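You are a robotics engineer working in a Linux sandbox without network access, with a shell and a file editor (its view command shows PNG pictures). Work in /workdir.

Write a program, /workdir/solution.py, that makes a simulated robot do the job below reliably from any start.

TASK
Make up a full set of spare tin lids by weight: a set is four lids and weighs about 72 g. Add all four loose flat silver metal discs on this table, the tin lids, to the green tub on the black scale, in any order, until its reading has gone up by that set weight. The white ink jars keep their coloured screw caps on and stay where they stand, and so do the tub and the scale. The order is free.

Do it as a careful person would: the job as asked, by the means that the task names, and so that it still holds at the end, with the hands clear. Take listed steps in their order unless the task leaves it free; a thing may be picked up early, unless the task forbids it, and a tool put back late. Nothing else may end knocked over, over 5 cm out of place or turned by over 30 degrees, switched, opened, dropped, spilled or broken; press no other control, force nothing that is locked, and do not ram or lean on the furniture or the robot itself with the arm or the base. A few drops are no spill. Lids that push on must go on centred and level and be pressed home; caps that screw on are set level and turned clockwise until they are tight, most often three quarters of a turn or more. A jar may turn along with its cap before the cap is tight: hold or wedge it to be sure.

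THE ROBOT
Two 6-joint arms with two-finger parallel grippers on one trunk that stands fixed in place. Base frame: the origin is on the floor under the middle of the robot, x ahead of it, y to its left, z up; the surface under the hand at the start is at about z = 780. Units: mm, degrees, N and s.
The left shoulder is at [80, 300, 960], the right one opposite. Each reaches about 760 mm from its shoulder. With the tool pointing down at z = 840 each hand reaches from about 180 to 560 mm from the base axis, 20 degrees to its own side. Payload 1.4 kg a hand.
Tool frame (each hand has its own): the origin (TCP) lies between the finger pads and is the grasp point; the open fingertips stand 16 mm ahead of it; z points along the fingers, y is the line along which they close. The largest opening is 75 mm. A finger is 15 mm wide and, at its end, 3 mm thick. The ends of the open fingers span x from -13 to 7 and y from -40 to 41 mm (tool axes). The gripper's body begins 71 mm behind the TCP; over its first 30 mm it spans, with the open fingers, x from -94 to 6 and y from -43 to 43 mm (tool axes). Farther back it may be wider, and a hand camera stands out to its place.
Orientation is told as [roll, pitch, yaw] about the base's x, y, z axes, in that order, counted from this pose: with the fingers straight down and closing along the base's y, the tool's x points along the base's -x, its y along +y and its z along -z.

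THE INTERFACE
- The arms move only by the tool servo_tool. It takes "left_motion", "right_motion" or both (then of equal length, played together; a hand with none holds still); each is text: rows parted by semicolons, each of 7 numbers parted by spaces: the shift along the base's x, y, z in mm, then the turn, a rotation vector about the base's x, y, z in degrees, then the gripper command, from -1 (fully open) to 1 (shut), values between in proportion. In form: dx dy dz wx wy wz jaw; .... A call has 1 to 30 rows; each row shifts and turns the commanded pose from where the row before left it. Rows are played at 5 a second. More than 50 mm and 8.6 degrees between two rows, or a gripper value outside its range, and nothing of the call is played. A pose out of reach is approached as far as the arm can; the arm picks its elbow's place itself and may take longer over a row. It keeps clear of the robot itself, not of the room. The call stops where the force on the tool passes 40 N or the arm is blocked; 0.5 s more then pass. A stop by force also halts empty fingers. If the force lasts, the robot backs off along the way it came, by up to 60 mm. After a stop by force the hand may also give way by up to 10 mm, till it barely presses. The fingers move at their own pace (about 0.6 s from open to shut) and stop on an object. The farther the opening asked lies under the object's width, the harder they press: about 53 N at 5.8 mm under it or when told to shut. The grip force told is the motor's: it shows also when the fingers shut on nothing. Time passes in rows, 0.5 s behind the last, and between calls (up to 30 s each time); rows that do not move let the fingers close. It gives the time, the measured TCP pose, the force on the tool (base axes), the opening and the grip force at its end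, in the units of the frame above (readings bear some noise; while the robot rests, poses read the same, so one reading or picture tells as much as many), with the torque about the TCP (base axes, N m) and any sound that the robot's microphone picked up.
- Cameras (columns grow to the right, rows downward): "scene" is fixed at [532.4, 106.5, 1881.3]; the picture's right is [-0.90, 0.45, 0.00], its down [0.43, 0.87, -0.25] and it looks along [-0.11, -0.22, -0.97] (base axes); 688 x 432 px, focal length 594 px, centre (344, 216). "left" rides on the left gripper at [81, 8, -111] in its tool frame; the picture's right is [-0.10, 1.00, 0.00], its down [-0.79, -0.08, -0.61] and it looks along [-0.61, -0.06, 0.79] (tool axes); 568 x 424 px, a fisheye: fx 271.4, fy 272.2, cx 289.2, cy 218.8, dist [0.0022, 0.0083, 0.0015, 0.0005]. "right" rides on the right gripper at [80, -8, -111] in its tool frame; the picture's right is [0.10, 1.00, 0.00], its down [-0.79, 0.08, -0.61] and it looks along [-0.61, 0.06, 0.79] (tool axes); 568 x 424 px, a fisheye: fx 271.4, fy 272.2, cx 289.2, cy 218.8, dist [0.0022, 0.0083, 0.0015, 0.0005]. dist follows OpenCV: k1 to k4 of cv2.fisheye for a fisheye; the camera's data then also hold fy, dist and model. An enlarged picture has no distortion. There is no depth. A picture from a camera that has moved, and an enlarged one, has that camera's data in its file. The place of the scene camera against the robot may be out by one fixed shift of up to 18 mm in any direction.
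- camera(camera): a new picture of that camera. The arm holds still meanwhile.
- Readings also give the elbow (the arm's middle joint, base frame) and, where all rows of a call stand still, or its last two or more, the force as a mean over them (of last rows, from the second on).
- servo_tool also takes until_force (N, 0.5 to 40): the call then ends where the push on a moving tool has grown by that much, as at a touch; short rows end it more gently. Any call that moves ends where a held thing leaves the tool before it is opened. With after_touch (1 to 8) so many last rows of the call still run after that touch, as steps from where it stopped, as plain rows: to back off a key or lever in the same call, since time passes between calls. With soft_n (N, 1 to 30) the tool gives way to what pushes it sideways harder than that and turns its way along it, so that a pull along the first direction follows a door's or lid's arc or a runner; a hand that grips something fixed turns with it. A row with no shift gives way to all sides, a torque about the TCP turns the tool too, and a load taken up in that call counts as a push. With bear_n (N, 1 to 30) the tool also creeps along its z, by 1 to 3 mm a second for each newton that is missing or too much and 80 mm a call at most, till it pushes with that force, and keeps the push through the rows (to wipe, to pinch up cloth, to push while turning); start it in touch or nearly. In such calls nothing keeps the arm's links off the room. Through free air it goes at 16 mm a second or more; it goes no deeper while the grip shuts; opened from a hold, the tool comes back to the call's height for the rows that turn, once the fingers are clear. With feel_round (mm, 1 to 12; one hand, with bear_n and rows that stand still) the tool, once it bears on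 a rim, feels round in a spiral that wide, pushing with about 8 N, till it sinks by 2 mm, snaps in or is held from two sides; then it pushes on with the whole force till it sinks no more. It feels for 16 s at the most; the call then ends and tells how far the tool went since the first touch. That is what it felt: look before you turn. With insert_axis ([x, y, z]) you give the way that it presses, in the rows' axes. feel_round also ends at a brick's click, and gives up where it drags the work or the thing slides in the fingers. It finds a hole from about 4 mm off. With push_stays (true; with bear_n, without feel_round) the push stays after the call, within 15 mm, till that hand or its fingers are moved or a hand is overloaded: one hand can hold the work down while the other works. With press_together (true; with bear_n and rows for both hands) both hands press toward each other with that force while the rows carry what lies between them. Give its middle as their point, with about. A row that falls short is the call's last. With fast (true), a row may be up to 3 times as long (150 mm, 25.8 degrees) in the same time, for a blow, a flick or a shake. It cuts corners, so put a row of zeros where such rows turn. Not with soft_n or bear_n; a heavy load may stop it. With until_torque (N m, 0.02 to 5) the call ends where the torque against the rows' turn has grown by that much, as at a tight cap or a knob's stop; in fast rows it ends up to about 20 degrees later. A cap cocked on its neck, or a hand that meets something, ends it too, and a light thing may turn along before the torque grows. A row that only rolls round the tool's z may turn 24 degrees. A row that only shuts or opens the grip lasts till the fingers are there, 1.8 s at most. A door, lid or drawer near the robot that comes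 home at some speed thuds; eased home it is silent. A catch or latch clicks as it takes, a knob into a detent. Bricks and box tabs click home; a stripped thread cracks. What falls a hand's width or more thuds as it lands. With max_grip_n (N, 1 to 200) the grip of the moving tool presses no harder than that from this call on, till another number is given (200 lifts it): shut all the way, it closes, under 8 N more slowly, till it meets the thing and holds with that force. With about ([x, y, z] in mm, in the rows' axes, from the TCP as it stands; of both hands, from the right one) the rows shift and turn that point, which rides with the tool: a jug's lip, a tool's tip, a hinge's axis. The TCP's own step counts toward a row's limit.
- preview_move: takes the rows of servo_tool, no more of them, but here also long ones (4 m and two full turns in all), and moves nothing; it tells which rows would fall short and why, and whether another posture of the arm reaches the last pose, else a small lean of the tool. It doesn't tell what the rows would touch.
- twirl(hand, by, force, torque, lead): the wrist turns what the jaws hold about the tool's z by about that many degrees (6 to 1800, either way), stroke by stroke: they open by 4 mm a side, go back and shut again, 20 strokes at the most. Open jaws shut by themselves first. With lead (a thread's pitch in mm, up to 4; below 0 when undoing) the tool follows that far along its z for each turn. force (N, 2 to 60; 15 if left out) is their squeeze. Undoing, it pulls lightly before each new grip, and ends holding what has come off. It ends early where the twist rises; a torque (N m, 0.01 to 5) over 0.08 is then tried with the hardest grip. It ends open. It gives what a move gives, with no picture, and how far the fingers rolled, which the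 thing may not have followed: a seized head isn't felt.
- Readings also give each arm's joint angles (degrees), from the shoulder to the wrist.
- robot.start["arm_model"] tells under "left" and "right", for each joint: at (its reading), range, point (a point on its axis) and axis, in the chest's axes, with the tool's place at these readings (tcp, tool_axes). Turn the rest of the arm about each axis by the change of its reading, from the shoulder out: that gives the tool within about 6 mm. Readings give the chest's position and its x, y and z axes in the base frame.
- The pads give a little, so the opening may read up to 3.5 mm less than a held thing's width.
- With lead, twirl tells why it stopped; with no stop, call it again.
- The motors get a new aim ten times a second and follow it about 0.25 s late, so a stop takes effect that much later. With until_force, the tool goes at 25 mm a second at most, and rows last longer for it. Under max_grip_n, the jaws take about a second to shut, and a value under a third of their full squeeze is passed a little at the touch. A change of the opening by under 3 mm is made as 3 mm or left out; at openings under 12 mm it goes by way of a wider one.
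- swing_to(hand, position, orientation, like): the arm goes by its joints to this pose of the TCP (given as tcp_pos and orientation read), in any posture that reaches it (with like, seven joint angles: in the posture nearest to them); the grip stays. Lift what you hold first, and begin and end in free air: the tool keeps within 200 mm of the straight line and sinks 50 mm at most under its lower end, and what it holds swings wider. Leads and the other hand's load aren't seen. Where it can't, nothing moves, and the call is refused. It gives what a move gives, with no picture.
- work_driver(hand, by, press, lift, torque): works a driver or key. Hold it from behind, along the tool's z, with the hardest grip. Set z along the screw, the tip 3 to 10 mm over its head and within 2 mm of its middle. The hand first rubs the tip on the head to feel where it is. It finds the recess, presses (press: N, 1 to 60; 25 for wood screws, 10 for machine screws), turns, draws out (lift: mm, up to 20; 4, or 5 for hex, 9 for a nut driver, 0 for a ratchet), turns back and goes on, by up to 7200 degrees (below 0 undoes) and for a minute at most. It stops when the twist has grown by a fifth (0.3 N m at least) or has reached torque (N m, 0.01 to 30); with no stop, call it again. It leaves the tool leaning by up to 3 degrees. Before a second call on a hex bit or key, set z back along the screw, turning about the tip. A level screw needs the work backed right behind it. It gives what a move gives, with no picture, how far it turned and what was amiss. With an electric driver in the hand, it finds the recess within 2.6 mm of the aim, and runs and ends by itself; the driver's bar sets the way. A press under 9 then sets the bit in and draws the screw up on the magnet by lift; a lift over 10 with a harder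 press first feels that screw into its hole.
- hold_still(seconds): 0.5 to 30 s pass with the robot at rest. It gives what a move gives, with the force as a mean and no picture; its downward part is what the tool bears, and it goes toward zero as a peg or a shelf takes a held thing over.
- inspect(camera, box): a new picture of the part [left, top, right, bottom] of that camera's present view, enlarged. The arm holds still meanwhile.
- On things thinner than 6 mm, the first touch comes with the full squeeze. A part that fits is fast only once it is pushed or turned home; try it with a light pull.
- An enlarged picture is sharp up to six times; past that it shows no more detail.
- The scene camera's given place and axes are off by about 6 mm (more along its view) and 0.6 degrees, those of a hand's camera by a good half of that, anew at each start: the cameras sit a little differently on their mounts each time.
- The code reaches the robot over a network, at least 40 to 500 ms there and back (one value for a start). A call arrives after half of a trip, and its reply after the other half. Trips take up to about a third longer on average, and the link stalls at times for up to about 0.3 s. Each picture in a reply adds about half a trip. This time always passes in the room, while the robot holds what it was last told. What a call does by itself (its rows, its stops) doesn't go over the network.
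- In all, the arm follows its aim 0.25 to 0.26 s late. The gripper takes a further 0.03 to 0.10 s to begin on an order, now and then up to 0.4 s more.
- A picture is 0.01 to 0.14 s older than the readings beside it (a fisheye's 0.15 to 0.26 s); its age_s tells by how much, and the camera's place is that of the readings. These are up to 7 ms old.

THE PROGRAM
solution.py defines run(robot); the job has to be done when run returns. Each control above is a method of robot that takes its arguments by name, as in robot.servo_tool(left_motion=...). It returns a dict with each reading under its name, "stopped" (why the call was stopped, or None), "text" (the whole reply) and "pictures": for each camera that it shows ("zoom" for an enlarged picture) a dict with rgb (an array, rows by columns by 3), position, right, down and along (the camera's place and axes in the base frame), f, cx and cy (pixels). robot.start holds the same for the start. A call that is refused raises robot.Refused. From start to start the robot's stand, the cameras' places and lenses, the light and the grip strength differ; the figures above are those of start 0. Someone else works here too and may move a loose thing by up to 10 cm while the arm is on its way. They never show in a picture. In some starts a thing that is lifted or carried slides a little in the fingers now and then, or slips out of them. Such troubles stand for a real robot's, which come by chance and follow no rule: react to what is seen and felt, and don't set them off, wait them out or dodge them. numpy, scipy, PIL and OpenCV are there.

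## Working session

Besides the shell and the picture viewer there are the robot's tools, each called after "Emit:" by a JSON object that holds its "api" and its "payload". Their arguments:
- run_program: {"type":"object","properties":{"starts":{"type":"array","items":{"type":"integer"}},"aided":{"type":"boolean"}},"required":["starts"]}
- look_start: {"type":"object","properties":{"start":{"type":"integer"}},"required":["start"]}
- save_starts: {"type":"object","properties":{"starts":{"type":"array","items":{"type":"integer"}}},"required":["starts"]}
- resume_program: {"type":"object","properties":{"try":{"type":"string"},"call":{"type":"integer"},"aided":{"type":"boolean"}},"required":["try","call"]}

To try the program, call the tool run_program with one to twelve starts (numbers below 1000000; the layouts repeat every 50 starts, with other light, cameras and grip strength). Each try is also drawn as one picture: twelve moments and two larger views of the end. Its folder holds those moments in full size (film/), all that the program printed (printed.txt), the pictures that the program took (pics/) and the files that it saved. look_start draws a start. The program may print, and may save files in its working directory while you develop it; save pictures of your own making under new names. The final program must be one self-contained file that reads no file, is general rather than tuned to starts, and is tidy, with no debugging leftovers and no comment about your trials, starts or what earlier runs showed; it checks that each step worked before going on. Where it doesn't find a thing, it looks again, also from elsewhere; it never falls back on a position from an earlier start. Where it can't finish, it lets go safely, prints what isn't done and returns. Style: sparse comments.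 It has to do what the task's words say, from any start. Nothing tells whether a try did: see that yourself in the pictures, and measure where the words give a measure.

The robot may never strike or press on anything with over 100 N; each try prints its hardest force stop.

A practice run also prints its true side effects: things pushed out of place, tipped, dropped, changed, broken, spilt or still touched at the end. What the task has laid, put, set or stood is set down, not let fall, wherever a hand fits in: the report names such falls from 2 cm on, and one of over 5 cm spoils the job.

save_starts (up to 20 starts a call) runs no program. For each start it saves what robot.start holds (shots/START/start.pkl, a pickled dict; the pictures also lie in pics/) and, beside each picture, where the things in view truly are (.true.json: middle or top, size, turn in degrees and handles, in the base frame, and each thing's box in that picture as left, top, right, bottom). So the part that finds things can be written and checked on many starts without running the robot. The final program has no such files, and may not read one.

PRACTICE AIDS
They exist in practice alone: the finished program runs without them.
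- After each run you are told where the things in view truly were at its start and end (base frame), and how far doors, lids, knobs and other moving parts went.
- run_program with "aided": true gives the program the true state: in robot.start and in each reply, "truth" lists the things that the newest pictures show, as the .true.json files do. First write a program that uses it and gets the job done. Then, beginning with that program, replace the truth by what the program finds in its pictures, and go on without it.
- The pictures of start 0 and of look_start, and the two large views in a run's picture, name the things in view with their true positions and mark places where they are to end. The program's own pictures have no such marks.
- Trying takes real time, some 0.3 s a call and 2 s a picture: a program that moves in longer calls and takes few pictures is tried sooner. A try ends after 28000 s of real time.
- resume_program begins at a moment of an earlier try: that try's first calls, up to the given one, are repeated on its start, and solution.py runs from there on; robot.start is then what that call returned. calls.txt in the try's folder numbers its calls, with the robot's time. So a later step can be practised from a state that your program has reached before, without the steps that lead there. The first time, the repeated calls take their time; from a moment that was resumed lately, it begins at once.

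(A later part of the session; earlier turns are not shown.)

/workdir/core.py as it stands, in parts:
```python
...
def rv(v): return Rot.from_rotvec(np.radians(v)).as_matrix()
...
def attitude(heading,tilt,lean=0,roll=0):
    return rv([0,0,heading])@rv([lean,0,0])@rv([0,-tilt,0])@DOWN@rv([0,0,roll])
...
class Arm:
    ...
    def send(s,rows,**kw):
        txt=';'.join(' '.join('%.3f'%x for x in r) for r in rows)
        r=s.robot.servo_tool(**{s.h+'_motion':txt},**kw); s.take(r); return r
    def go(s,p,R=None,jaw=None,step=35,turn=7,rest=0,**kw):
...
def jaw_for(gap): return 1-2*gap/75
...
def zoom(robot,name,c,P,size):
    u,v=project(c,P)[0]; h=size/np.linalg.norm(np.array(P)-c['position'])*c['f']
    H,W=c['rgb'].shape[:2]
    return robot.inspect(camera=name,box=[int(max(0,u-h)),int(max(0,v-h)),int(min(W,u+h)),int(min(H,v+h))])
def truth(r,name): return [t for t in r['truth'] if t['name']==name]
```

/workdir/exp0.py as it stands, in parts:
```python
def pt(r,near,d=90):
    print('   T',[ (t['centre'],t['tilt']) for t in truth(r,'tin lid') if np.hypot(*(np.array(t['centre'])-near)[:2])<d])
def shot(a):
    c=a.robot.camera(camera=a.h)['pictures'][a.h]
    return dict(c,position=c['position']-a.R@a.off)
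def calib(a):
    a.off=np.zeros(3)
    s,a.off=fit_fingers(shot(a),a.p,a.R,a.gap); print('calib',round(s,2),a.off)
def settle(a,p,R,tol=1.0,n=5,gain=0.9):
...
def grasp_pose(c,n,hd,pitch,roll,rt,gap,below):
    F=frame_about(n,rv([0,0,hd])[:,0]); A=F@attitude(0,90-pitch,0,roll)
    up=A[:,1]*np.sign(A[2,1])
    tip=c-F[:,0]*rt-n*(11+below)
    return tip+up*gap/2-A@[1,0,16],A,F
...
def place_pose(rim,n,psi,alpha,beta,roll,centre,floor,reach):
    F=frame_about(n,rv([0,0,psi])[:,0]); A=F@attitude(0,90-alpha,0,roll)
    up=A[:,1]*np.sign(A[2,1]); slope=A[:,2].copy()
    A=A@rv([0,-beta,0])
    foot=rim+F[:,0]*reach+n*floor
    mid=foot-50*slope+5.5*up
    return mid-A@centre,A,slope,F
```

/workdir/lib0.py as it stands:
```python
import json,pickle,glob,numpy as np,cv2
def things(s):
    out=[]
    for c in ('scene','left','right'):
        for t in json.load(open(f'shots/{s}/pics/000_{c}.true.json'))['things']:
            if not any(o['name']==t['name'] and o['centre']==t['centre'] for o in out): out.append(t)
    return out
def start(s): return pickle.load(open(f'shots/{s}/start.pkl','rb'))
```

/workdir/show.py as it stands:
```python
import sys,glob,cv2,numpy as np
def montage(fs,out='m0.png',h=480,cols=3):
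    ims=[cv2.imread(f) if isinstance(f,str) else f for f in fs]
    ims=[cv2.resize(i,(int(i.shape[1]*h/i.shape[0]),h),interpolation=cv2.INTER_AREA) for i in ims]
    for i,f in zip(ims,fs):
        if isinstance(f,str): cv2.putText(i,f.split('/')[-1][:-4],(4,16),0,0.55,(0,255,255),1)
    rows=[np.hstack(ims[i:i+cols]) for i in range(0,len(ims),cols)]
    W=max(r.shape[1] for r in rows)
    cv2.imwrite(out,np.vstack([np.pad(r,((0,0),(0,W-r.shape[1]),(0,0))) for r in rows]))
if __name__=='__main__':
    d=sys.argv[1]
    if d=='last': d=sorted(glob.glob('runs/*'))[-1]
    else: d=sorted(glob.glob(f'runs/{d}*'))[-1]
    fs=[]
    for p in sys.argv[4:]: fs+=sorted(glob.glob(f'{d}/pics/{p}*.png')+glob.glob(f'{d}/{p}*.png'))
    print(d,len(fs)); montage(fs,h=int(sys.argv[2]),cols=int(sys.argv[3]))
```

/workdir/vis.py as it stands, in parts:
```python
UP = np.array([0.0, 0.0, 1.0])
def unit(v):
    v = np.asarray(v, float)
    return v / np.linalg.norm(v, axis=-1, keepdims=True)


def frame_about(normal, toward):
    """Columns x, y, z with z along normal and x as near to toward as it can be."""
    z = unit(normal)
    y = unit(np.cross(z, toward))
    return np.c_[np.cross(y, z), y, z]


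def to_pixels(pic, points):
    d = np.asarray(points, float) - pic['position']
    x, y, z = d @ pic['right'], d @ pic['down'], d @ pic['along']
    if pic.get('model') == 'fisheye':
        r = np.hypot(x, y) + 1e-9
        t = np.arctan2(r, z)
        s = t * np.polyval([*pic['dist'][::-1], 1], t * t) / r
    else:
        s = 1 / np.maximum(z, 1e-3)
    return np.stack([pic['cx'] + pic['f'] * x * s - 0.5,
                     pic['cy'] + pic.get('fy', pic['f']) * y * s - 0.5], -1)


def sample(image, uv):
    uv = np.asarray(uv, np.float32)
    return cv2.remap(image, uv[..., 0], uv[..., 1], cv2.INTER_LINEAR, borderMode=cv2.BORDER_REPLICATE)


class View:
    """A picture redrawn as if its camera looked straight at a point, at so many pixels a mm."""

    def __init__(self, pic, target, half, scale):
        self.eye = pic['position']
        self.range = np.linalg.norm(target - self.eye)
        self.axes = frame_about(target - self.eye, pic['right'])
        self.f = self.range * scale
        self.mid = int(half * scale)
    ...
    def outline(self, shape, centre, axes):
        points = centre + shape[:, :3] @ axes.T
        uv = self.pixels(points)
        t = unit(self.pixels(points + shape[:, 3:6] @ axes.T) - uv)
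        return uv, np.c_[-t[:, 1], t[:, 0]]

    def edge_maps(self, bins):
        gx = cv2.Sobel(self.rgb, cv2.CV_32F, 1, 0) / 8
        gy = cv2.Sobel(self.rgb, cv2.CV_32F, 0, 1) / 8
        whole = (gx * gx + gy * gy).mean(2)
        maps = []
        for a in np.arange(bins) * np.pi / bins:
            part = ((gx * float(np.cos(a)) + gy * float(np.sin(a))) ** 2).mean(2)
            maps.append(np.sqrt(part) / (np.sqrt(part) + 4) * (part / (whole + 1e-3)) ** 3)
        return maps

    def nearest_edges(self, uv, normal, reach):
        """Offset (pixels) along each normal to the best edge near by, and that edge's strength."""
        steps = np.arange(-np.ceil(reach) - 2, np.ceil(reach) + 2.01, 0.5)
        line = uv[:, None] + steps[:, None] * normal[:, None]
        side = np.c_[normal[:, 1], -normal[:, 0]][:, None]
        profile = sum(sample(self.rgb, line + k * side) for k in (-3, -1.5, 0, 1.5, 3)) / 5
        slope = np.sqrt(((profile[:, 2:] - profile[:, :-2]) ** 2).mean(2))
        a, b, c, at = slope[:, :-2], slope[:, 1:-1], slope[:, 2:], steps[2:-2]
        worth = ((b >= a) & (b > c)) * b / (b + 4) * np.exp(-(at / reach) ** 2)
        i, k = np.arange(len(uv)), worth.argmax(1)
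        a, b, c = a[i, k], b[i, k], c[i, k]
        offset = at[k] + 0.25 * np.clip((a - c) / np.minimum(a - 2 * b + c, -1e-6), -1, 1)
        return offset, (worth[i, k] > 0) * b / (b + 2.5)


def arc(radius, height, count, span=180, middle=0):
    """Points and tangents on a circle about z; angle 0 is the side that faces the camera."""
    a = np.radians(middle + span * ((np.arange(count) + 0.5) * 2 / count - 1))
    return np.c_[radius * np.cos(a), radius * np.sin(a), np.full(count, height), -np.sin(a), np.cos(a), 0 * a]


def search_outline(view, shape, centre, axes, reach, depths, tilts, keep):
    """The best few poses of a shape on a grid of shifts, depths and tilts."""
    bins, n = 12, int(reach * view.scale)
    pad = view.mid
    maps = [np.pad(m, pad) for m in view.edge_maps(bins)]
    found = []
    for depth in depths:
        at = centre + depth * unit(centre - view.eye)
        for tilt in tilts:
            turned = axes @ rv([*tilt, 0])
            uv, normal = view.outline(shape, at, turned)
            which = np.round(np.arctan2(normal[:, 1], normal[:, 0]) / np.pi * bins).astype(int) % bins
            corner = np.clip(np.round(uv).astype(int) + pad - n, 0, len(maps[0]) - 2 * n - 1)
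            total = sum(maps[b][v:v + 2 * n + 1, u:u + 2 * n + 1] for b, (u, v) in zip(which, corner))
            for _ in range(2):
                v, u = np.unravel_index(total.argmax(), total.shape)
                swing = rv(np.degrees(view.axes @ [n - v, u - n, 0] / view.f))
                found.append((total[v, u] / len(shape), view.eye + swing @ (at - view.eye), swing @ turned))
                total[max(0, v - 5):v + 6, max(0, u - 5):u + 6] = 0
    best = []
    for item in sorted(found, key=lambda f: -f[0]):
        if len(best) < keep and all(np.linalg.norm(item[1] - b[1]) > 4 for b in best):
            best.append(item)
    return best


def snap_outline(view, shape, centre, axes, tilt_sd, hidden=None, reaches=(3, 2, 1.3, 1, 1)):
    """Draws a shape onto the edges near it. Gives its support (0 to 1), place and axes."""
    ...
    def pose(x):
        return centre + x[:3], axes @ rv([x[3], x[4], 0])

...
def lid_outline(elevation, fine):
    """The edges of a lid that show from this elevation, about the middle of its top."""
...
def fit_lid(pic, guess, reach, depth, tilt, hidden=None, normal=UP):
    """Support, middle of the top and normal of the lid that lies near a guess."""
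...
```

```bash
cd /workdir; cat >> vis.py <<'E'


def fit_tub(pic, guess, reach, depth, tilt, hidden=None, normal=UP):
    """Support, middle of the rim and axis of the tub that stands near a guess."""
    rgb = pic['rgb'].astype(np.float32)
    green = np.clip((rgb[..., 1] - np.maximum(rgb[..., 0], rgb[..., 2])) / (rgb[..., 1] + 15), 0, 0.3)
    pic = dict(pic, rgb=np.dstack([green * 300, rgb[..., 1] * np.minimum(green * 8, 1), rgb[..., 0] * np.minimum(green * 8, 1)]))
    axes = frame_about(normal, pic['position'] - guess)
    rough = View(pic, guess, 85 + reach, 0.6)
    steps = np.linspace(-tilt, tilt, 2 * int(np.ceil(tilt / 3.5)) + 1)
    depths = np.linspace(-depth, depth, 2 * int(np.ceil(depth / (0.03 * rough.range))) + 1)
    shape = arc(69, 0, 90)
    fits = [snap_outline(View(pic, centre, 88, 1.6), shape, centre, turned, max(tilt, 0.1), hidden, (4, 3, 2, 2))
            for _, centre, turned in search_outline(rough, shape[::2], guess, axes, reach, depths,
                                                    [(a, b) for a in steps for b in steps], 4)]
    support, centre, turned = max(fits, key=lambda f: f[0])
    return support, centre, turned[:, 2]
E
cat >> exp0.py <<'E'
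import builtins
LOG=open('log.txt','w')
def print(*a): builtins.print(*a,file=LOG,flush=True)
def pick(a,lid,hd,roll,pitch=22,rt=38.5,G=28):
    lid=np.array(lid,float)
    p,A,F=grasp_pose(lid,UP,hd,pitch,roll,rt,G,7)
    a.quiet=True
    if not hasattr(a,'off'): a.go(a.cp,A); calib(a)
    a.go(p-A[:,2]*30+[0,0,100],A,jaw=jaw_for(G))
    a.go(p-A[:,2]*30+[0,0,40],A,rest=1)
    s,c,n=fit_lid(shot(a),lid,35,30,7)
    p,A,F=grasp_pose(c,n,hd,pitch,roll,rt,a.gap,8)
    settle(a,p-A[:,2]*22,A,2)
    s,c,n=fit_lid(shot(a),c,8,8,3,normal=n); print('lid',round(s,2),c-lid,np.degrees(n[:2]))
    p,A,F=grasp_pose(c,n,hd,pitch,roll,rt,a.gap,8)
    settle(a,p,A,1)
    r=a.send([[0,0,0,0,0,0,1]]*2,max_grip_n=20); a.jaw=1; pt(r,lid)
    r=a.go(a.cp+[0,0,40],step=8); pt(r,lid)
    r=a.send([[0,0,0,0,0,0,1]]*2,max_grip_n=60)
    r=a.go(a.cp+[0,0,60]); pt(r,lid)
E
cat > exp.py <<'E'
def put(a,tub,psi,alpha,roll,lvl,short):
    tub=np.array(tub,float); cen=np.array([1,0,57.]); robot=a.robot
    p,A,sl,F=place_pose(tub,UP,psi,alpha,10,roll,cen,-108+11*lvl,34)
    way=unit(sl-UP*0.6); out=(125-11*lvl)/-way[2]
    a.go(p-way*out,A,rest=1)
    pic=shot(a); s,c,n=fit_tub(pic,tub,35,30,7); print('tub',s,c-tub,np.degrees(n[:2]))
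    cv2.imwrite(f'tub{lvl}.png',pic['rgb'][:,:,::-1])
    p,A,sl,F=place_pose(c,n,psi,alpha,10,roll,cen,-108+11*lvl,34)
    settle(a,p-way*out,A,2)
    settle(a,p-way*out/2,A,2)
    pic=shot(a); s,c,n=fit_tub(pic,c,10,10,3,normal=n); print('tub',s,c-tub,np.degrees(n[:2]))
    settle(a,p+[0,0,max(8,short)],A,2)
    if not short:
        for k in range(6):
            r=a.go(a.cp-[0,0,3]); pt(r,tub)
    r=zoom(robot,'scene',robot.start['pictures']['scene'],tub,140); pt(r,tub)
    r=a.send([[0,0,0,0,0,0,jaw_for(17)]]*3); a.jaw=jaw_for(17); pt(r,tub)
    r=a.go(a.cp-sl*25,step=5); pt(r,tub)
    r=a.go(a.cp-way*100); pt(r,tub); print(truth(r,'green tub'))
    r=zoom(robot,'scene',robot.start['pictures']['scene'],tub,140); pt(r,tub)
def run(robot):
    R=Arm(robot,'right'); L=Arm(robot,'left')
    R.go([300,-300,990],attitude(0,20))
    L.go([380,300,1000],attitude(0,20))
    pick(R,[440,-300,897],10,90); put(R,[568,-100,908],21,64,90,0,0)
    pick(R,[590,-300,897],20,90); put(R,[568,-100,908],21,62,90,1,0)
    R.go([350,-350,1020],attitude(0,50,0,90))
    pick(L,[440,100,897],-28,90); put(L,[568,-100,908],-38,55,90,2,10)
E
cat core.py vis.py exp0.py exp.py > solution.py
```

```text
(no output)
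```

Emit:
{"api": "run_program", "payload": {"starts": [1], "aided": true}}

```text
start 1: the program ran to its end; ended at 115 s after 101 calls; force stops 0; side effects: none; picture: runs/011_start1/film.png
truly, at the start (base frame, mm): tin lid middle [440.0, 100.0, 892.0], turned -90.0 degrees; green tub middle [568.0, -100.0, 853.0], turned -90.0 degrees; tin lid middle [440.0, -300.0, 892.0], turned -90.0 degrees; tin lid middle [590.0, 50.0, 892.0], turned -90.0 degrees; tin lid middle [590.0, -300.0, 892.0], turned -90.0 degrees; lid middle [440.0, -300.0, 878.0], turned -90.0 degrees; blue ink jar middle [440.0, -300.0, 831.0], turned -90.0 degrees; lid middle [440.0, 100.0, 878.0], turned -90.0 degrees; red ink jar middle [440.0, 100.0, 831.0], turned -90.0 degrees; ink scale tare button middle [464.0, -155.0, 799.0], slid to -0.0 (shut 0.0, open 2.0); red ink pot middle [615.0, 285.0, 828.0], turned -10.0 degrees; black rag middle [634.0, 400.0, 789.0], its own corners [[565.0, 348.0, 780.0], [700.0, 342.0, 780.0], [706.0, 466.0, 780.0], [552.0, 464.0, 784.0]], 74% lying open; lid middle [590.0, -300.0, 878.0], turned -90.0 degrees; green ink jar middle [590.0, -300.0, 831.0], turned -90.0 degrees; lid middle [590.0, 50.0, 878.0], turned -90.0 degrees; yellow ink jar middle [590.0, 50.0, 831.0], turned -90.0 degrees
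truly, at the end (base frame, mm): tin lid middle [566.0, -96.0, 829.0], turned -100.0 degrees; green tub middle [574.0, -97.0, 853.0], turned -90.0 degrees; tin lid middle [580.0, -95.0, 807.0], turned -85.0 degrees; tin lid middle [590.0, 50.0, 892.0], turned -90.0 degrees; tin lid middle [577.0, -103.0, 818.0], turned -99.0 degrees; lid middle [440.0, -300.0, 878.0], turned -90.0 degrees; blue ink jar middle [440.0, -300.0, 831.0], turned -90.0 degrees; lid middle [440.0, 100.0, 878.0], turned -90.0 degrees; yellow ink jar middle [590.0, 50.0, 831.0], turned -90.0 degrees; ink scale middle [550.0, -100.0, 789.0], turned -90.0 degrees; ink scale tare button middle [464.0, -155.0, 799.0], slid to -0.0 (shut 0.0, open 2.0); red ink jar middle [440.0, 100.0, 831.0], turned -90.0 degrees; lid middle [590.0, -300.0, 878.0], turned -90.0 degrees; green ink jar middle [590.0, -300.0, 831.0], turned -90.0 degrees; black ink pot middle [830.0, -80.0, 823.0], turned -90.0 degrees; red ink pot middle [615.0, 285.0, 828.0], turned -10.0 degrees
truly, parts that move: ink scale tare button slides from 0 (shut) to 2 (open) mm: -0 at the start, -0 to -0 on the way, -0 at the end
```

```bash
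cd /workdir; python3 show.py last 330 3 '???_zoom' 'tub'; sed 's/ gap.*//' $(ls -d runs/* | tail -1)/log.txt | cut -c1-170 | head -48
```

```text
runs/011_start1 9
right go [ 300. -300.  990.] err [-1.4  1.5 -3.6] [0.2 0.7 0.2] F [-0.4  1.5 -2.4]
left go [ 380.  300. 1000.] err [ 2.8  0.7 -2. ] [ 0.3 -0.   0. ] F [-1.7 -0.8 -2. ]
calib 0.77 [ 5.5 -1.1 -7. ]
settle [ 0.5 -0.7  3.6] [-0.4  0.5 -0.8] bias [-0.4  0.6 -3.2] [ 0.  -0.   0.2]
lid 0.67 [-5.5  2.5  3.7] [-0.8  1.3]
settle [-2.5  0.9 -1.5] [ 0.4 -0.4  0.7] bias [ 2.2 -0.8  1.3] [0.1 0.1 0.4]
   T [([443.0, -300.0, 895.0], 5)]
right go [ 389.6 -307.6  941.9] err [-2.6 -0.1 -5. ] [ 0.3  0.7 -0. ] F [-0.3  0.8 -4.5]
   T [([439.0, -298.0, 915.0], 21)]
right go [ 389.6 -307.6 1001.9] err [-2.   0.8 -6.4] [ 0.4  0.8 -0. ] F [ 1.3 -0.6 -3.9]
   T [([439.0, -298.0, 972.0], 21)]
right go [ 523.5 -107.5 1023. ] err [-2.9 -0.9  1.6] [ 0.3 -0.1  0.1] F [-6.9 -3.3 -4.1]
tub 0.7713909777979719 [1.6 4.4 5.8] [-1.2  0.3]
settle [-2.8 -1.6  0.8] [ 0.4 -0.   1.7] bias [ 2.5  1.5 -0.7] [0.2 0.1 0.3]
settle [-0.4 -0.7  6.2] [-0.3 -0.3  1. ] bias [ 0.4  0.6 -5.6] [ 0.3 -0.1  0.3]
tub 0.7407983285006444 [0.9 5.2 4.4] [-0.9  0.4]
settle [-0.   0.1  6.9] [-0.8  0.1 -0.2] bias [ 0.  -0.1 -6.2] [ 0.3 -0.1  0.3]
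right go [559.5 -90.1 902.3] err [-0.3 -0.2  7.3] [ 0.3 -0.2  0.2] F [-0.8  0.7  2.2]
   T [([586.0, -94.0, 859.0], 63)]
right go [559.5 -90.1 899.3] err [-0.3 -0.4  5.8] [ 0.3 -0.1  0.2] F [3.6 2.7 2. ]
   T [([586.0, -94.0, 854.0], 63)]
right go [559.5 -90.1 896.3] err [0.3 0.2 8.2] [ 0.4 -0.3  0.2] F [-0.8 -0.2  1.8]
   T [([587.0, -93.0, 854.0], 63)]
right go [559.5 -90.1 893.3] err [-0.4 -0.2  7.5] [ 0.3 -0.2  0.2] F [-0.5 -1.2  1.7]
   T [([586.0, -94.0, 850.0], 63)]
right go [559.5 -90.1 890.3] err [ 2.1 -0.4  9.2] [ 0.5 -0.7  0.1] F [-5.  -0.8  1.9]
   T [([588.0, -93.0, 849.0], 62)]
right go [559.5 -90.1 887.3] err [ 3.2  1.2 11.9] [ 0.7 -1.2  0.2] F [2.  1.  2.1]
   T [([591.0, -92.0, 849.0], 62)]
   T [([591.0, -92.0, 849.0], 62)]
   T [([589.0, -92.0, 848.0], 60)]
right go [548.8 -94.  909.6] err [ 1.3  0.5 -6.1] [-0.1  0.5  0. ] F [ 8.1  3.3 -0.1]
   T [([577.0, -97.0, 812.0], 4)]
right go [ 522.6 -104.  1005.6] err [ 0.4 -0.5 -7.8] [-0.2  1.1  0. ] F [-2.5 -1.  -3.2]
   T [([576.0, -97.0, 807.0], 0)]
[{'name': 'green tub', 'centre': [571.0, -99.0, 853.0], 'size': [140.0, 136.0, 110.0], 'yaw': -90.0, 'tilt': 0, 'foot_top_z': [798.0, 908.0]}]
   T [([576.0, -97.0, 807.0], 0)]
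settle [ 0.4 -1.8  4.2] [1.  0.2 0.9] bias [-0.3  1.6 -3.8] [ 0.2 -0.2  0. ]
lid 0.67 [-5.3  3.2  4.1] [-1.1  1.3]
settle [-3.1  0.4 -0. ] [ 0.7 -0.1  2.1] [ 0.6  0.1 -0.4] bias [ 2.2 -0.2 -1.8] [-0.2  0.   0.3]
   T [([595.0, -299.0, 896.0], 7)]
right go [ 542.1 -314.4  938.8] err [-3.   0.3 -9. ] [ 0.5  0.9 -0. ] F [-0.2 -0.5 -2.8]
   T [([588.0, -298.0, 907.0], 21)]
right go [ 542.1 -314.4  998.8] err [-2.   0.3 -8.7] [ 0.5  1.  -0.1] F [-0.5  0.9 -3.2]
   T [([589.0, -299.0, 967.0], 22)]
right go [ 520.8 -108.6 1021.4] err [-2.6  0.9  1.7] [0.3 0.2 0.6] F [-6.1 -3.1 -3.5]
tub 0.7584583371718392 [5.3 5.2 5.8] [-1.2  0.3]
settle [-2.4 -0.6  1.4] [-1.  -0.3 -1.2] bias [ 2.1  0.5 -1.3] [0.  0.5 0.3]
```

View /workdir/m0.png

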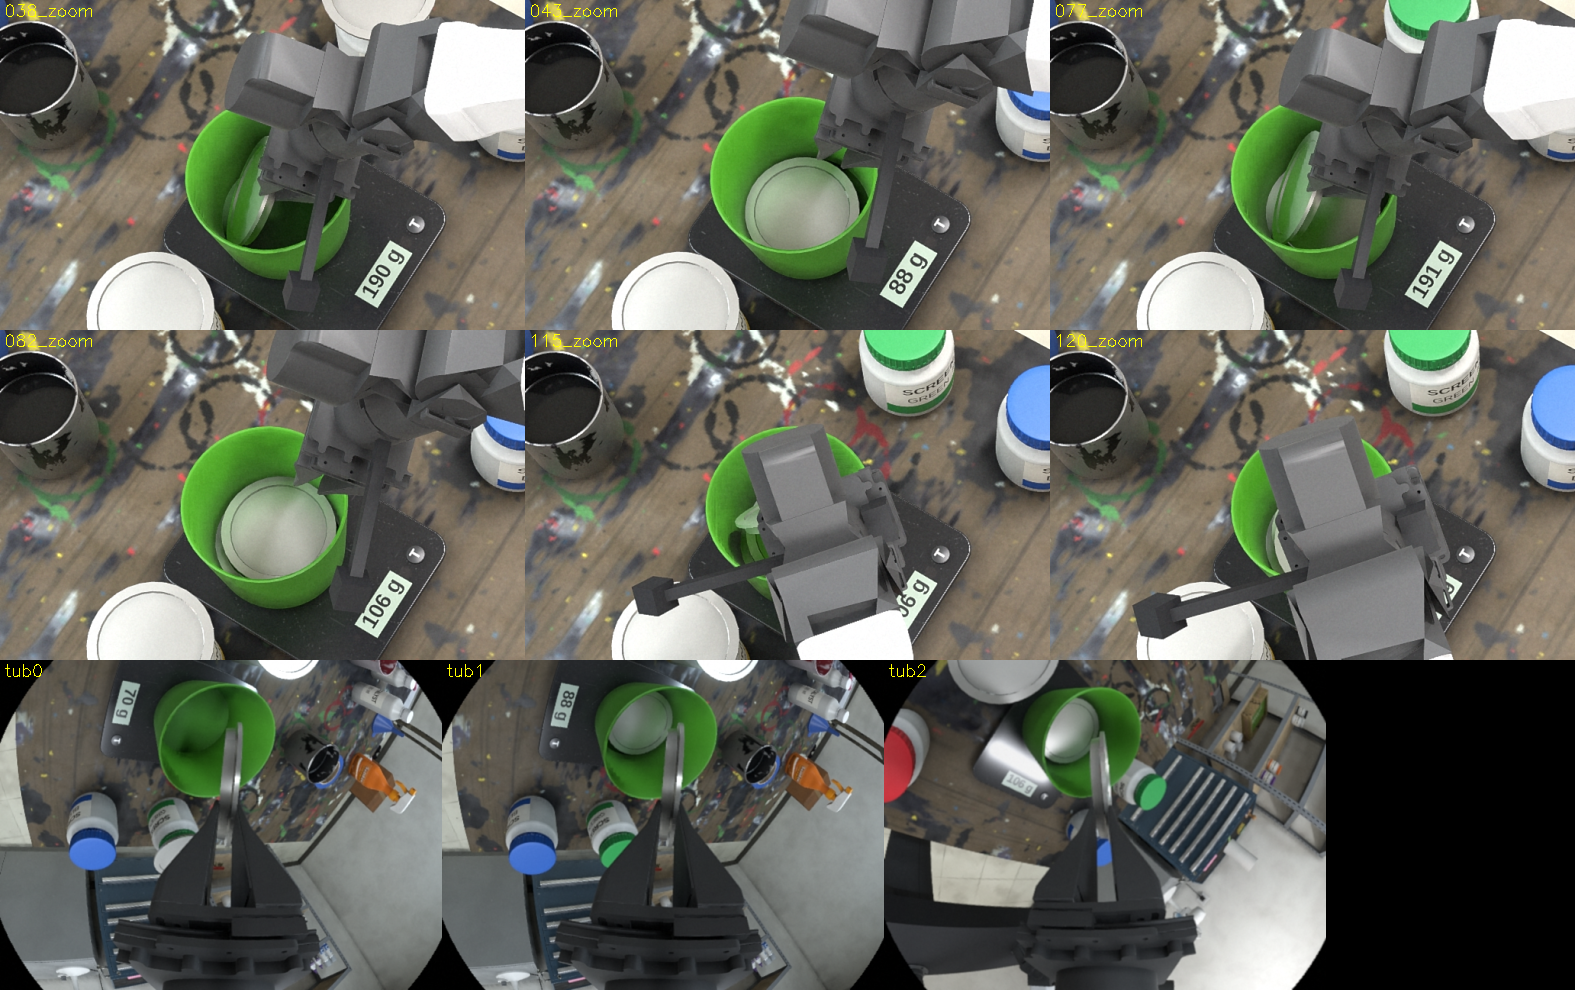

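```bash
cd /workdir; mkdir -p src; cat > src/a_base.py <<'E'
"""Takes the four tin lids off the ink jars and lays them into the green tub on the scale.

A lid is wider than the jaws open, so it is pinched by its faces where it overhangs, lowered
into the tub on a slant till its edge is on the bottom, and let go there.
Units are mm, degrees, N and g. Places are in the base frame unless named otherwise.
"""
from dataclasses import dataclass

import cv2
import numpy as np
from scipy.spatial.transform import Rotation

SET_LIDS, SET_WEIGHT = 4, 72
LID_RADIUS, LID_THICK = 50, 11
CAP_RADIUS, JAR_RADIUS, JAR_HEIGHT = 37, 44, 106
TUB_RADIUS, TUB_HEIGHT, TUB_DEPTH = 69, 110, 106.5
SCALE_HEIGHT = 18
TABLE_Z = 780
CAP_Z = TABLE_Z + JAR_HEIGHT
RIM_Z = TABLE_Z + SCALE_HEIGHT + TUB_HEIGHT
FULL_GAP = 75
FINGERTIP = np.array([1.0, 0.0, 16.0])
UP = np.array([0.0, 0.0, 1.0])
TOOL_DOWN = np.diag([-1.0, 1.0, -1.0])


class Setback(Exception):
    """A step did not work out: look again and plan anew."""


# ---------------------------------------------------------------- geometry

def unit(v):
    v = np.asarray(v, float)
    return v / np.linalg.norm(v, axis=-1, keepdims=True)


def turn(x, y, z):
    return cv2.Rodrigues(np.radians([x, y, z], dtype=float))[0]


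def turn_between(old, new):
    return np.degrees(Rotation.from_matrix(new @ old.T).as_rotvec())


def apart(a, b):
    return float(np.hypot(a[0] - b[0], a[1] - b[1]))


def bearing(v):
    return float(np.degrees(np.arctan2(v[1], v[0])))


def frame_about(normal, toward):
    """Columns x, y, z with z along normal and x as near to toward as it can be."""
    z = unit(normal)
    y = unit(np.cross(z, toward))
    return np.c_[np.cross(y, z), y, z]


def heading_frame(heading, up=UP):
    return frame_about(up, turn(0, 0, heading)[:, 0])


def attitude(pitch, roll):
    """Tool axes with the fingers pointing along x, pitch below the level, rolled about themselves."""
    return turn(0, pitch - 90, 0) @ TOOL_DOWN @ turn(0, 0, roll)
E
python3 - <<'E'
s=open('/workdir/vis.py').read()
s=s[s.index('def to_pixels'):]
s=s.replace("axes @ rv([*tilt, 0])","axes @ turn(*tilt, 0)").replace("rv(np.degrees(view.axes @ [n - v, u - n, 0] / view.f))","turn(*np.degrees(view.axes @ [n - v, u - n, 0] / view.f))").replace("rv([x[3], x[4], 0])","turn(x[3], x[4], 0)")
a=s.index('    def edge_maps'); b=s.index('    def nearest_edges')
s=s[:a]+s[b:]
s=s.replace('class View:','''def edge_maps(rgb, bins):
    """For each of so many directions, how clearly an edge runs across it (0 to 1)."""
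    gx = cv2.Sobel(rgb, cv2.CV_32F, 1, 0) / 8
    gy = cv2.Sobel(rgb, cv2.CV_32F, 0, 1) / 8
    whole = (gx * gx + gy * gy).mean(2)
    maps = []
    for a in np.arange(bins) * np.pi / bins:
        part = ((gx * float(np.cos(a)) + gy * float(np.sin(a))) ** 2).mean(2)
        maps.append(np.sqrt(part) / (np.sqrt(part) + 4) * (part / (whole + 1e-3)) ** 3)
    return maps


class View:''').replace('view.edge_maps(bins)','edge_maps(view.rgb, bins)')
open('/workdir/src/b_vis.py','w').write('\n\n# ---------------------------------------------------------------- outlines in pictures\n\n'+s)
E
cat > src/c_survey.py <<'E'


# ---------------------------------------------------------------- the table from above

@dataclass
class Thing:
    kind: str
    top: np.ndarray
    radius: float


class Overhead:
    """A picture redrawn as a map of one level plane: rows along x, columns along y."""

    def __init__(self, pic, centre, half, scale):
        self.corner = np.array([centre[0] - half[0], centre[1] - half[1], centre[2]], float)
        self.scale = scale
        rows, columns = np.mgrid[:int(2 * half[0] * scale), :int(2 * half[1] * scale)]
        self.rgb = sample(pic['rgb'].astype(np.float32), to_pixels(pic, self.place(rows, columns)))

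    def place(self, row, column):
        return self.corner + np.stack([row, column, 0 * row], -1) / self.scale


def on_level(pic, point, z):
    """Where the line of sight through a point meets a level."""
    ray = point - pic['position']
    return pic['position'] + ray * (z - pic['position'][2]) / ray[2]


def find_rings(pic, z, radii, least):
    """Round outlines on a level, as (clearness, middle, radius), the clearest first."""
    plan = Overhead(pic, [530, 0, z], (400, 640), 0.5)
    bins, pad = 12, int(max(radii) * plan.scale) + 1
    maps = [np.pad(m, pad) for m in edge_maps(cv2.GaussianBlur(plan.rgb, (0, 0), 0.6), bins)]
    height, width = plan.rgb.shape[:2]
    scores = []
    for radius in radii:
        total = 0
        for k in range(4 * bins):
            a = k * np.pi / (2 * bins)
            u, v = np.round(radius * plan.scale * np.array([np.cos(a), np.sin(a)])).astype(int) + pad
            total = total + maps[(k + 1) // 2 % bins][v:v + height, u:u + width]
        scores.append(total / (4 * bins))
    best, which = np.max(scores, 0), np.argmax(scores, 0)
    rings = []
    while best.max() > least and len(rings) < 30:
        v, u = np.unravel_index(best.argmax(), best.shape)
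        rings.append((best[v, u], plan.place(v, u), radii[which[v, u]]))
        cv2.circle(best, (int(u), int(v)), int(0.6 * min(radii) * plan.scale), 0, -1)
    return rings


def colours_within(pic, middle, radius):
    points = np.vstack([arc(r * radius, 0, 16)[:, :3] for r in (0.2, 0.45, 0.7)])
    return sample(pic['rgb'].astype(np.float32), to_pixels(pic, middle + points)[None])[0]


def silver_share(rgb):
    return float(np.mean((np.ptp(rgb, axis=-1) < 0.22 * rgb.max(-1)) & (rgb.max(-1) > 85)))


def greenness(rgb):
    return (rgb[..., 1] - np.maximum(rgb[..., 0], rgb[..., 2])) / (rgb[..., 1] + 15)


def find_tub(pic):
    for _, middle, _ in find_rings(pic, RIM_Z, np.arange(66, 74, 2), 0.35):
        wall = sample(pic['rgb'].astype(np.float32), to_pixels(pic, middle + arc(60, 0, 36)[:, :3])[None])
        if np.mean(greenness(wall) > 0.12) > 0.6:
            return Thing('tub', middle, TUB_RADIUS)
    return None


def find_round_things(pic, tub):
    """Lids, and the other round things that a hand has to keep clear of."""
    level = CAP_Z + LID_THICK
    things = []
    for clear, middle, radius in find_rings(pic, level, np.arange(34, 55, 1.0), 0.4):
        if tub and apart(middle, tub.top) < TUB_RADIUS:
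            continue
        if any(apart(middle, on_level(pic, t.top, level)) < 0.75 * t.radius for t in things):
            continue
        if radius > 41 and silver_share(colours_within(pic, middle, radius)) > 0.8:
            far = pic['position'] + (middle - pic['position']) * LID_RADIUS / radius
            things.append(Thing('lid', far, LID_RADIUS))
        else:
            things.append(Thing('pot', on_level(pic, middle, CAP_Z), max(radius, JAR_RADIUS)))
        things[-1].clear=clear; things[-1].r0=radius
    return things
E
cat > dev.py <<'E'
import json,pickle,glob,time,sys
for f in sorted(glob.glob('src/[a-y]_*.py')): exec(compile(open(f).read(),f,'exec'))
np.set_printoptions(precision=1,suppress=True,linewidth=200)
from show import montage
def loadpic(f):
    c={k:(np.array(v) if isinstance(v,list) else v) for k,v in json.load(open(f[:-4]+'.json')).items()}
    c['rgb']=cv2.imread(f)[:,:,::-1].copy(); return c
def draw(pic,shape,centre,axes,half=70,scale=3.5):
    v=View(pic,centre,half,scale); im=np.clip(v.rgb[:,:,::-1],0,255).astype(np.uint8).copy()
    for u in v.outline(shape,centre,axes)[0]: cv2.circle(im,tuple((u*16).astype(int)),20,(0,0,255),-1,cv2.LINE_AA,4)
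    return im
def drawlid(pic,c,n,**k):
    ax=frame_about(n,pic['position']-c); el=np.degrees(np.arcsin(unit(pic['position']-c)@n))
    return draw(pic,lid_outline(el,True),c,ax,**k)
E
cat > t8.py <<'E'
from dev import *
import lib0,os
S=sorted(int(s) for s in os.listdir('shots')); ims=[]; E=[];C=[];Z=[]
for s in S:
    pic=lib0.start(s)['pictures']['scene']; T=lib0.things(s); t0=time.time()
    tub=find_tub(pic); tt=np.array([t for t in T if t['name']=='green tub'][0]['centre'])
    if tub is None: print(s,'no tub'); continue
    off=(tub.top-tt)[:2]; E.append(off)
    th=find_round_things(pic,tub); L=[np.array(t['centre']) for t in T if t['name']=='tin lid']
    hit=[]; fp=[]
    for t in th:
        if t.kind=='lid':
            p=on_level(pic,t.top,897); d=[apart(p[:2]-off,l) for l in L]
            if min(d)<10: hit.append(np.argmin(d)); C.append((t.clear,min(d))); Z.append(t.top[2])
            else: fp.append((t.top,round(t.clear,2),t.r0))
    miss=[l[:2] for i,l in enumerate(L) if i not in hit]
    if fp or miss: print(s,'miss',miss,'fp',fp)
    if s<6:
        im=pic['rgb'][:,:,::-1].copy()
        for t in th+[tub]: cv2.polylines(im,[to_pixels(pic,t.top+arc(t.radius,0,30)[:,:3]).astype(np.int32)],True,(0,0,255) if t.kind=='lid' else (255,255,0),1)
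        ims.append(im)
print(np.abs(E).max(0),np.percentile(C,[0,5,50,100],axis=0)*[100,1],np.percentile(Z,[0,5,50,95,100]),time.time()-t0)
montage(ims,h=380,cols=3)
E
python3 t8.py | cut -c1-250
```

```text
0 miss [array([ 490., -300.])] fp []
1 miss [array([ 440., -300.])] fp [(array([877.7, 356.6, 835.6]), np.float32(0.59), np.float64(47.0)), (array([ 473.3, -372.8,  740.3]), np.float32(0.57), np.float64(43.0))]
2 miss [] fp [(array([890.7, 515.7, 793. ]), np.float32(0.55), np.float64(45.0))]
3 miss [array([ 490., -250.])] fp []
4 miss [] fp [(array([260. , 138.3, 915.9]), np.float32(0.41), np.float64(51.0))]
5 miss [array([ 490., -300.])] fp []
6 miss [array([ 440., -300.])] fp [(array([911.4, 369.9, 747.7]), np.float32(0.62), np.float64(45.0)), (array([ 326.1, -405.4,  811.2]), np.float32(0.41), np.float64(47.0))]
7 miss [] fp [(array([ 303.8, -519.9,  728.4]), np.float32(0.42), np.float64(42.0))]
8 miss [array([ 490., -250.])] fp [(array([ 670.9, -287. ,  713.8]), np.float32(0.45), np.float64(42.0)), (array([416. , 368.1, 951.4]), np.float32(0.42), np.float64(53.0))]
9 miss [] fp [(array([ 430.2, -304.1,  724.4]), np.float32(0.55), np.float64(42.0))]
10 miss [array([ 490., -300.])] fp [(array([314.3, 428.4, 844. ]), np.float32(0.41), np.float64(48.0))]
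12 miss [] fp [(array([893.4, 481.3, 815.5]), np.float32(0.58), np.float64(46.0)), (array([414.2, 356.5, 950. ]), np.float32(0.43), np.float64(53.0))]
13 miss [] fp [(array([ 490.2, -290. ,  715.1]), np.float32(0.49), np.float64(42.0))]
15 miss [array([ 490., -300.])] fp [(array([306., 382., 897.]), np.float32(0.4), np.float64(50.0))]
16 miss [array([ 440., -300.])] fp [(array([901.9, 354.7, 814.5]), np.float32(0.57), np.float64(46.0)), (array([ 463. , -341.8,  791.5]), np.float32(0.56), np.float64(45.0)), (array([430., 340., 897.]), np.float32(0.41), np.float64(50.0))]
17 miss [] fp [(array([880.8, 456.4, 840.1]), np.float32(0.48), np.float64(47.0)), (array([446.5, 349.3, 859.8]), np.float32(0.41), np.float64(48.0))]
19 miss [] fp [(array([910. , 413.7, 814.4]), np.float32(0.57), np.float64(46.0)), (array([456.4, 369. , 877.6]), np.float32(0.42), np.float64(49.0))]
20 miss [array([ 490., -300.])] fp []
21 miss [array([ 440., -300.])] fp [(array([887.5, 360.8, 835.7]), np.float32(0.58), np.float64(47.0)), (array([ 486.5, -367.9,  714. ]), np.float32(0.56), np.float64(42.0)), (array([455.6, 366.6, 934. ]), np.float32(0.45), np.float64(52.0))]
24 miss [] fp [(array([901. , 416.9, 814.6]), np.float32(0.45), np.float64(46.0))]
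25 miss [array([ 490., -300.])] fp [(array([295.9, 276.8, 993.2]), np.float32(0.42), np.float64(54.0)), (array([ 522.6, -315.5,  870.5]), np.float32(0.41), np.float64(49.0))]
27 miss [] fp [(array([ 438.1, -360.4,  933. ]), np.float32(0.42), np.float64(52.0)), (array([450.7, 475.8, 815.5]), np.float32(0.4), np.float64(46.0))]
28 miss [] fp [(array([901.1, 444.6, 793. ]), np.float32(0.53), np.float64(45.0))]
29 miss [] fp [(array([895.2, 441.6, 812.9]), np.float32(0.59), np.float64(46.0))]
30 miss [array([ 490., -250.])] fp [(array([926.5, 428.2, 813.1]), np.float32(0.55), np.float64(46.0)), (array([385.5, 391. , 789.8]), np.float32(0.44), np.float64(45.0)), (array([762., 436., 897.]), np.float32(0.43), np.float64(50.0))]
31 miss [] fp [(array([926.3, 470.2, 764.6]), np.float32(0.44), np.float64(44.0)), (array([430.2, 381.6, 968.9]), np.float32(0.44), np.float64(54.0))]
32 miss [array([ 490., -250.])] fp []
33 miss [] fp [(array([914. , 402.3, 836.8]), np.float32(0.6), np.float64(47.0)), (array([466., 350., 897.]), np.float32(0.41), np.float64(50.0)), (array([220., -68., 897.]), np.float32(0.41), np.float64(50.0)), (array([728., 426., 897.]), np.float32
34 miss [array([ 491., -251.])] fp [(array([198. , 397.8, 794.6]), np.float32(0.4), np.float64(45.0))]
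35 miss [array([ 390., -300.])] fp [(array([842.1, 377. , 834.5]), np.float32(0.59), np.float64(47.0)), (array([430., 378., 897.]), np.float32(0.42), np.float64(50.0))]
36 miss [] fp [(array([890.5, 396.8, 837.2]), np.float32(0.6), np.float64(47.0))]
37 miss [] fp [(array([889.7, 412.5, 835.6]), np.float32(0.59), np.float64(47.0)), (array([728., 430., 897.]), np.float32(0.42), np.float64(50.0))]
38 miss [] fp [(array([ 279.2, -388.1,  934.5]), np.float32(0.42), np.float64(52.0))]
39 miss [] fp [(array([924.2, 447.7, 793.6]), np.float32(0.48), np.float64(45.0)), (array([646.7, 602.5, 745.6]), np.float32(0.47), np.float64(43.0))]
40 miss [] fp [(array([912.3, 406.8, 816.1]), np.float32(0.5), np.float64(46.0)), (array([216.4, -29.6, 837.6]), np.float32(0.42), np.float64(47.0)), (array([476.7, 337.6, 858.2]), np.float32(0.41), np.float64(48.0)), (array([ 214.8, -722.7,  745.6])
41 miss [array([ 390., -300.])] fp []
43 miss [] fp [(array([909.5, 412.7, 816.3]), np.float32(0.63), np.float64(46.0)), (array([753. , 447.4, 816.3]), np.float32(0.43), np.float64(46.0))]
44 miss [] fp [(array([588.3, 493.3, 915.6]), np.float32(0.47), np.float64(51.0)), (array([422., 406., 897.]), np.float32(0.43), np.float64(50.0))]
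45 miss [] fp [(array([421.3, 463.8, 813.6]), np.float32(0.41), np.float64(46.0))]
46 miss [] fp [(array([893.4, 442.8, 788.7]), np.float32(0.57), np.float64(45.0)), (array([386.3, 442. , 711.3]), np.float32(0.48), np.float64(42.0))]
48 miss [] fp [(array([ 735.7, -302.8,  739.9]), np.float32(0.41), np.float64(43.0))]
49 miss [] fp [(array([905.5, 414. , 836.3]), np.float32(0.61), np.float64(47.0)), (array([739.6, 677.5, 742.3]), np.float32(0.47), np.float64(43.0)), (array([465.9, 355. , 933.5]), np.float32(0.43), np.float64(52.0)), (array([226., -84., 897.]), np.
50 miss [array([ 490., -300.])] fp []
85 miss [array([ 390., -300.])] fp [(array([201.4, 238.5, 708.1]), np.float32(0.41), np.float64(42.0)), (array([897.8, 147.5, 786.8]), np.float32(0.4), np.float64(45.0))]
135 miss [array([ 390., -300.])] fp [(array([187.7, 203.5, 719.8]), np.float32(0.41), np.float64(42.0))]
1030 miss [array([ 490., -250.])] fp [(array([955.9, 423.3, 814.8]), np.float32(0.42), np.float64(46.0))]
1035 miss [array([ 390., -300.])] fp [(array([943.1, 135.4, 735.7]), np.float32(0.42), np.float64(43.0))]
500041 miss [array([ 390., -300.])] fp [(array([184.3, 252.6, 740. ]), np.float32(0.47), np.float64(43.0))]
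777785 miss [array([ 390., -300.])] fp [(array([830.2, 368. , 834.4]), np.float32(0.58), np.float64(47.0)), (array([422., 382., 897.]), np.float32(0.44), np.float64(50.0))]
900012 miss [] fp [(array([ 443.4, -382.9,  932.3]), np.float32(0.42), np.float64(52.0))]
[18. 26.] [[54.9  0. ]
 [62.4  0. ]
 [83.6  2.8]
 [90.6  8.9]] [838.3 897.  916.  934.8 950. ] 0.21484637260437012
```

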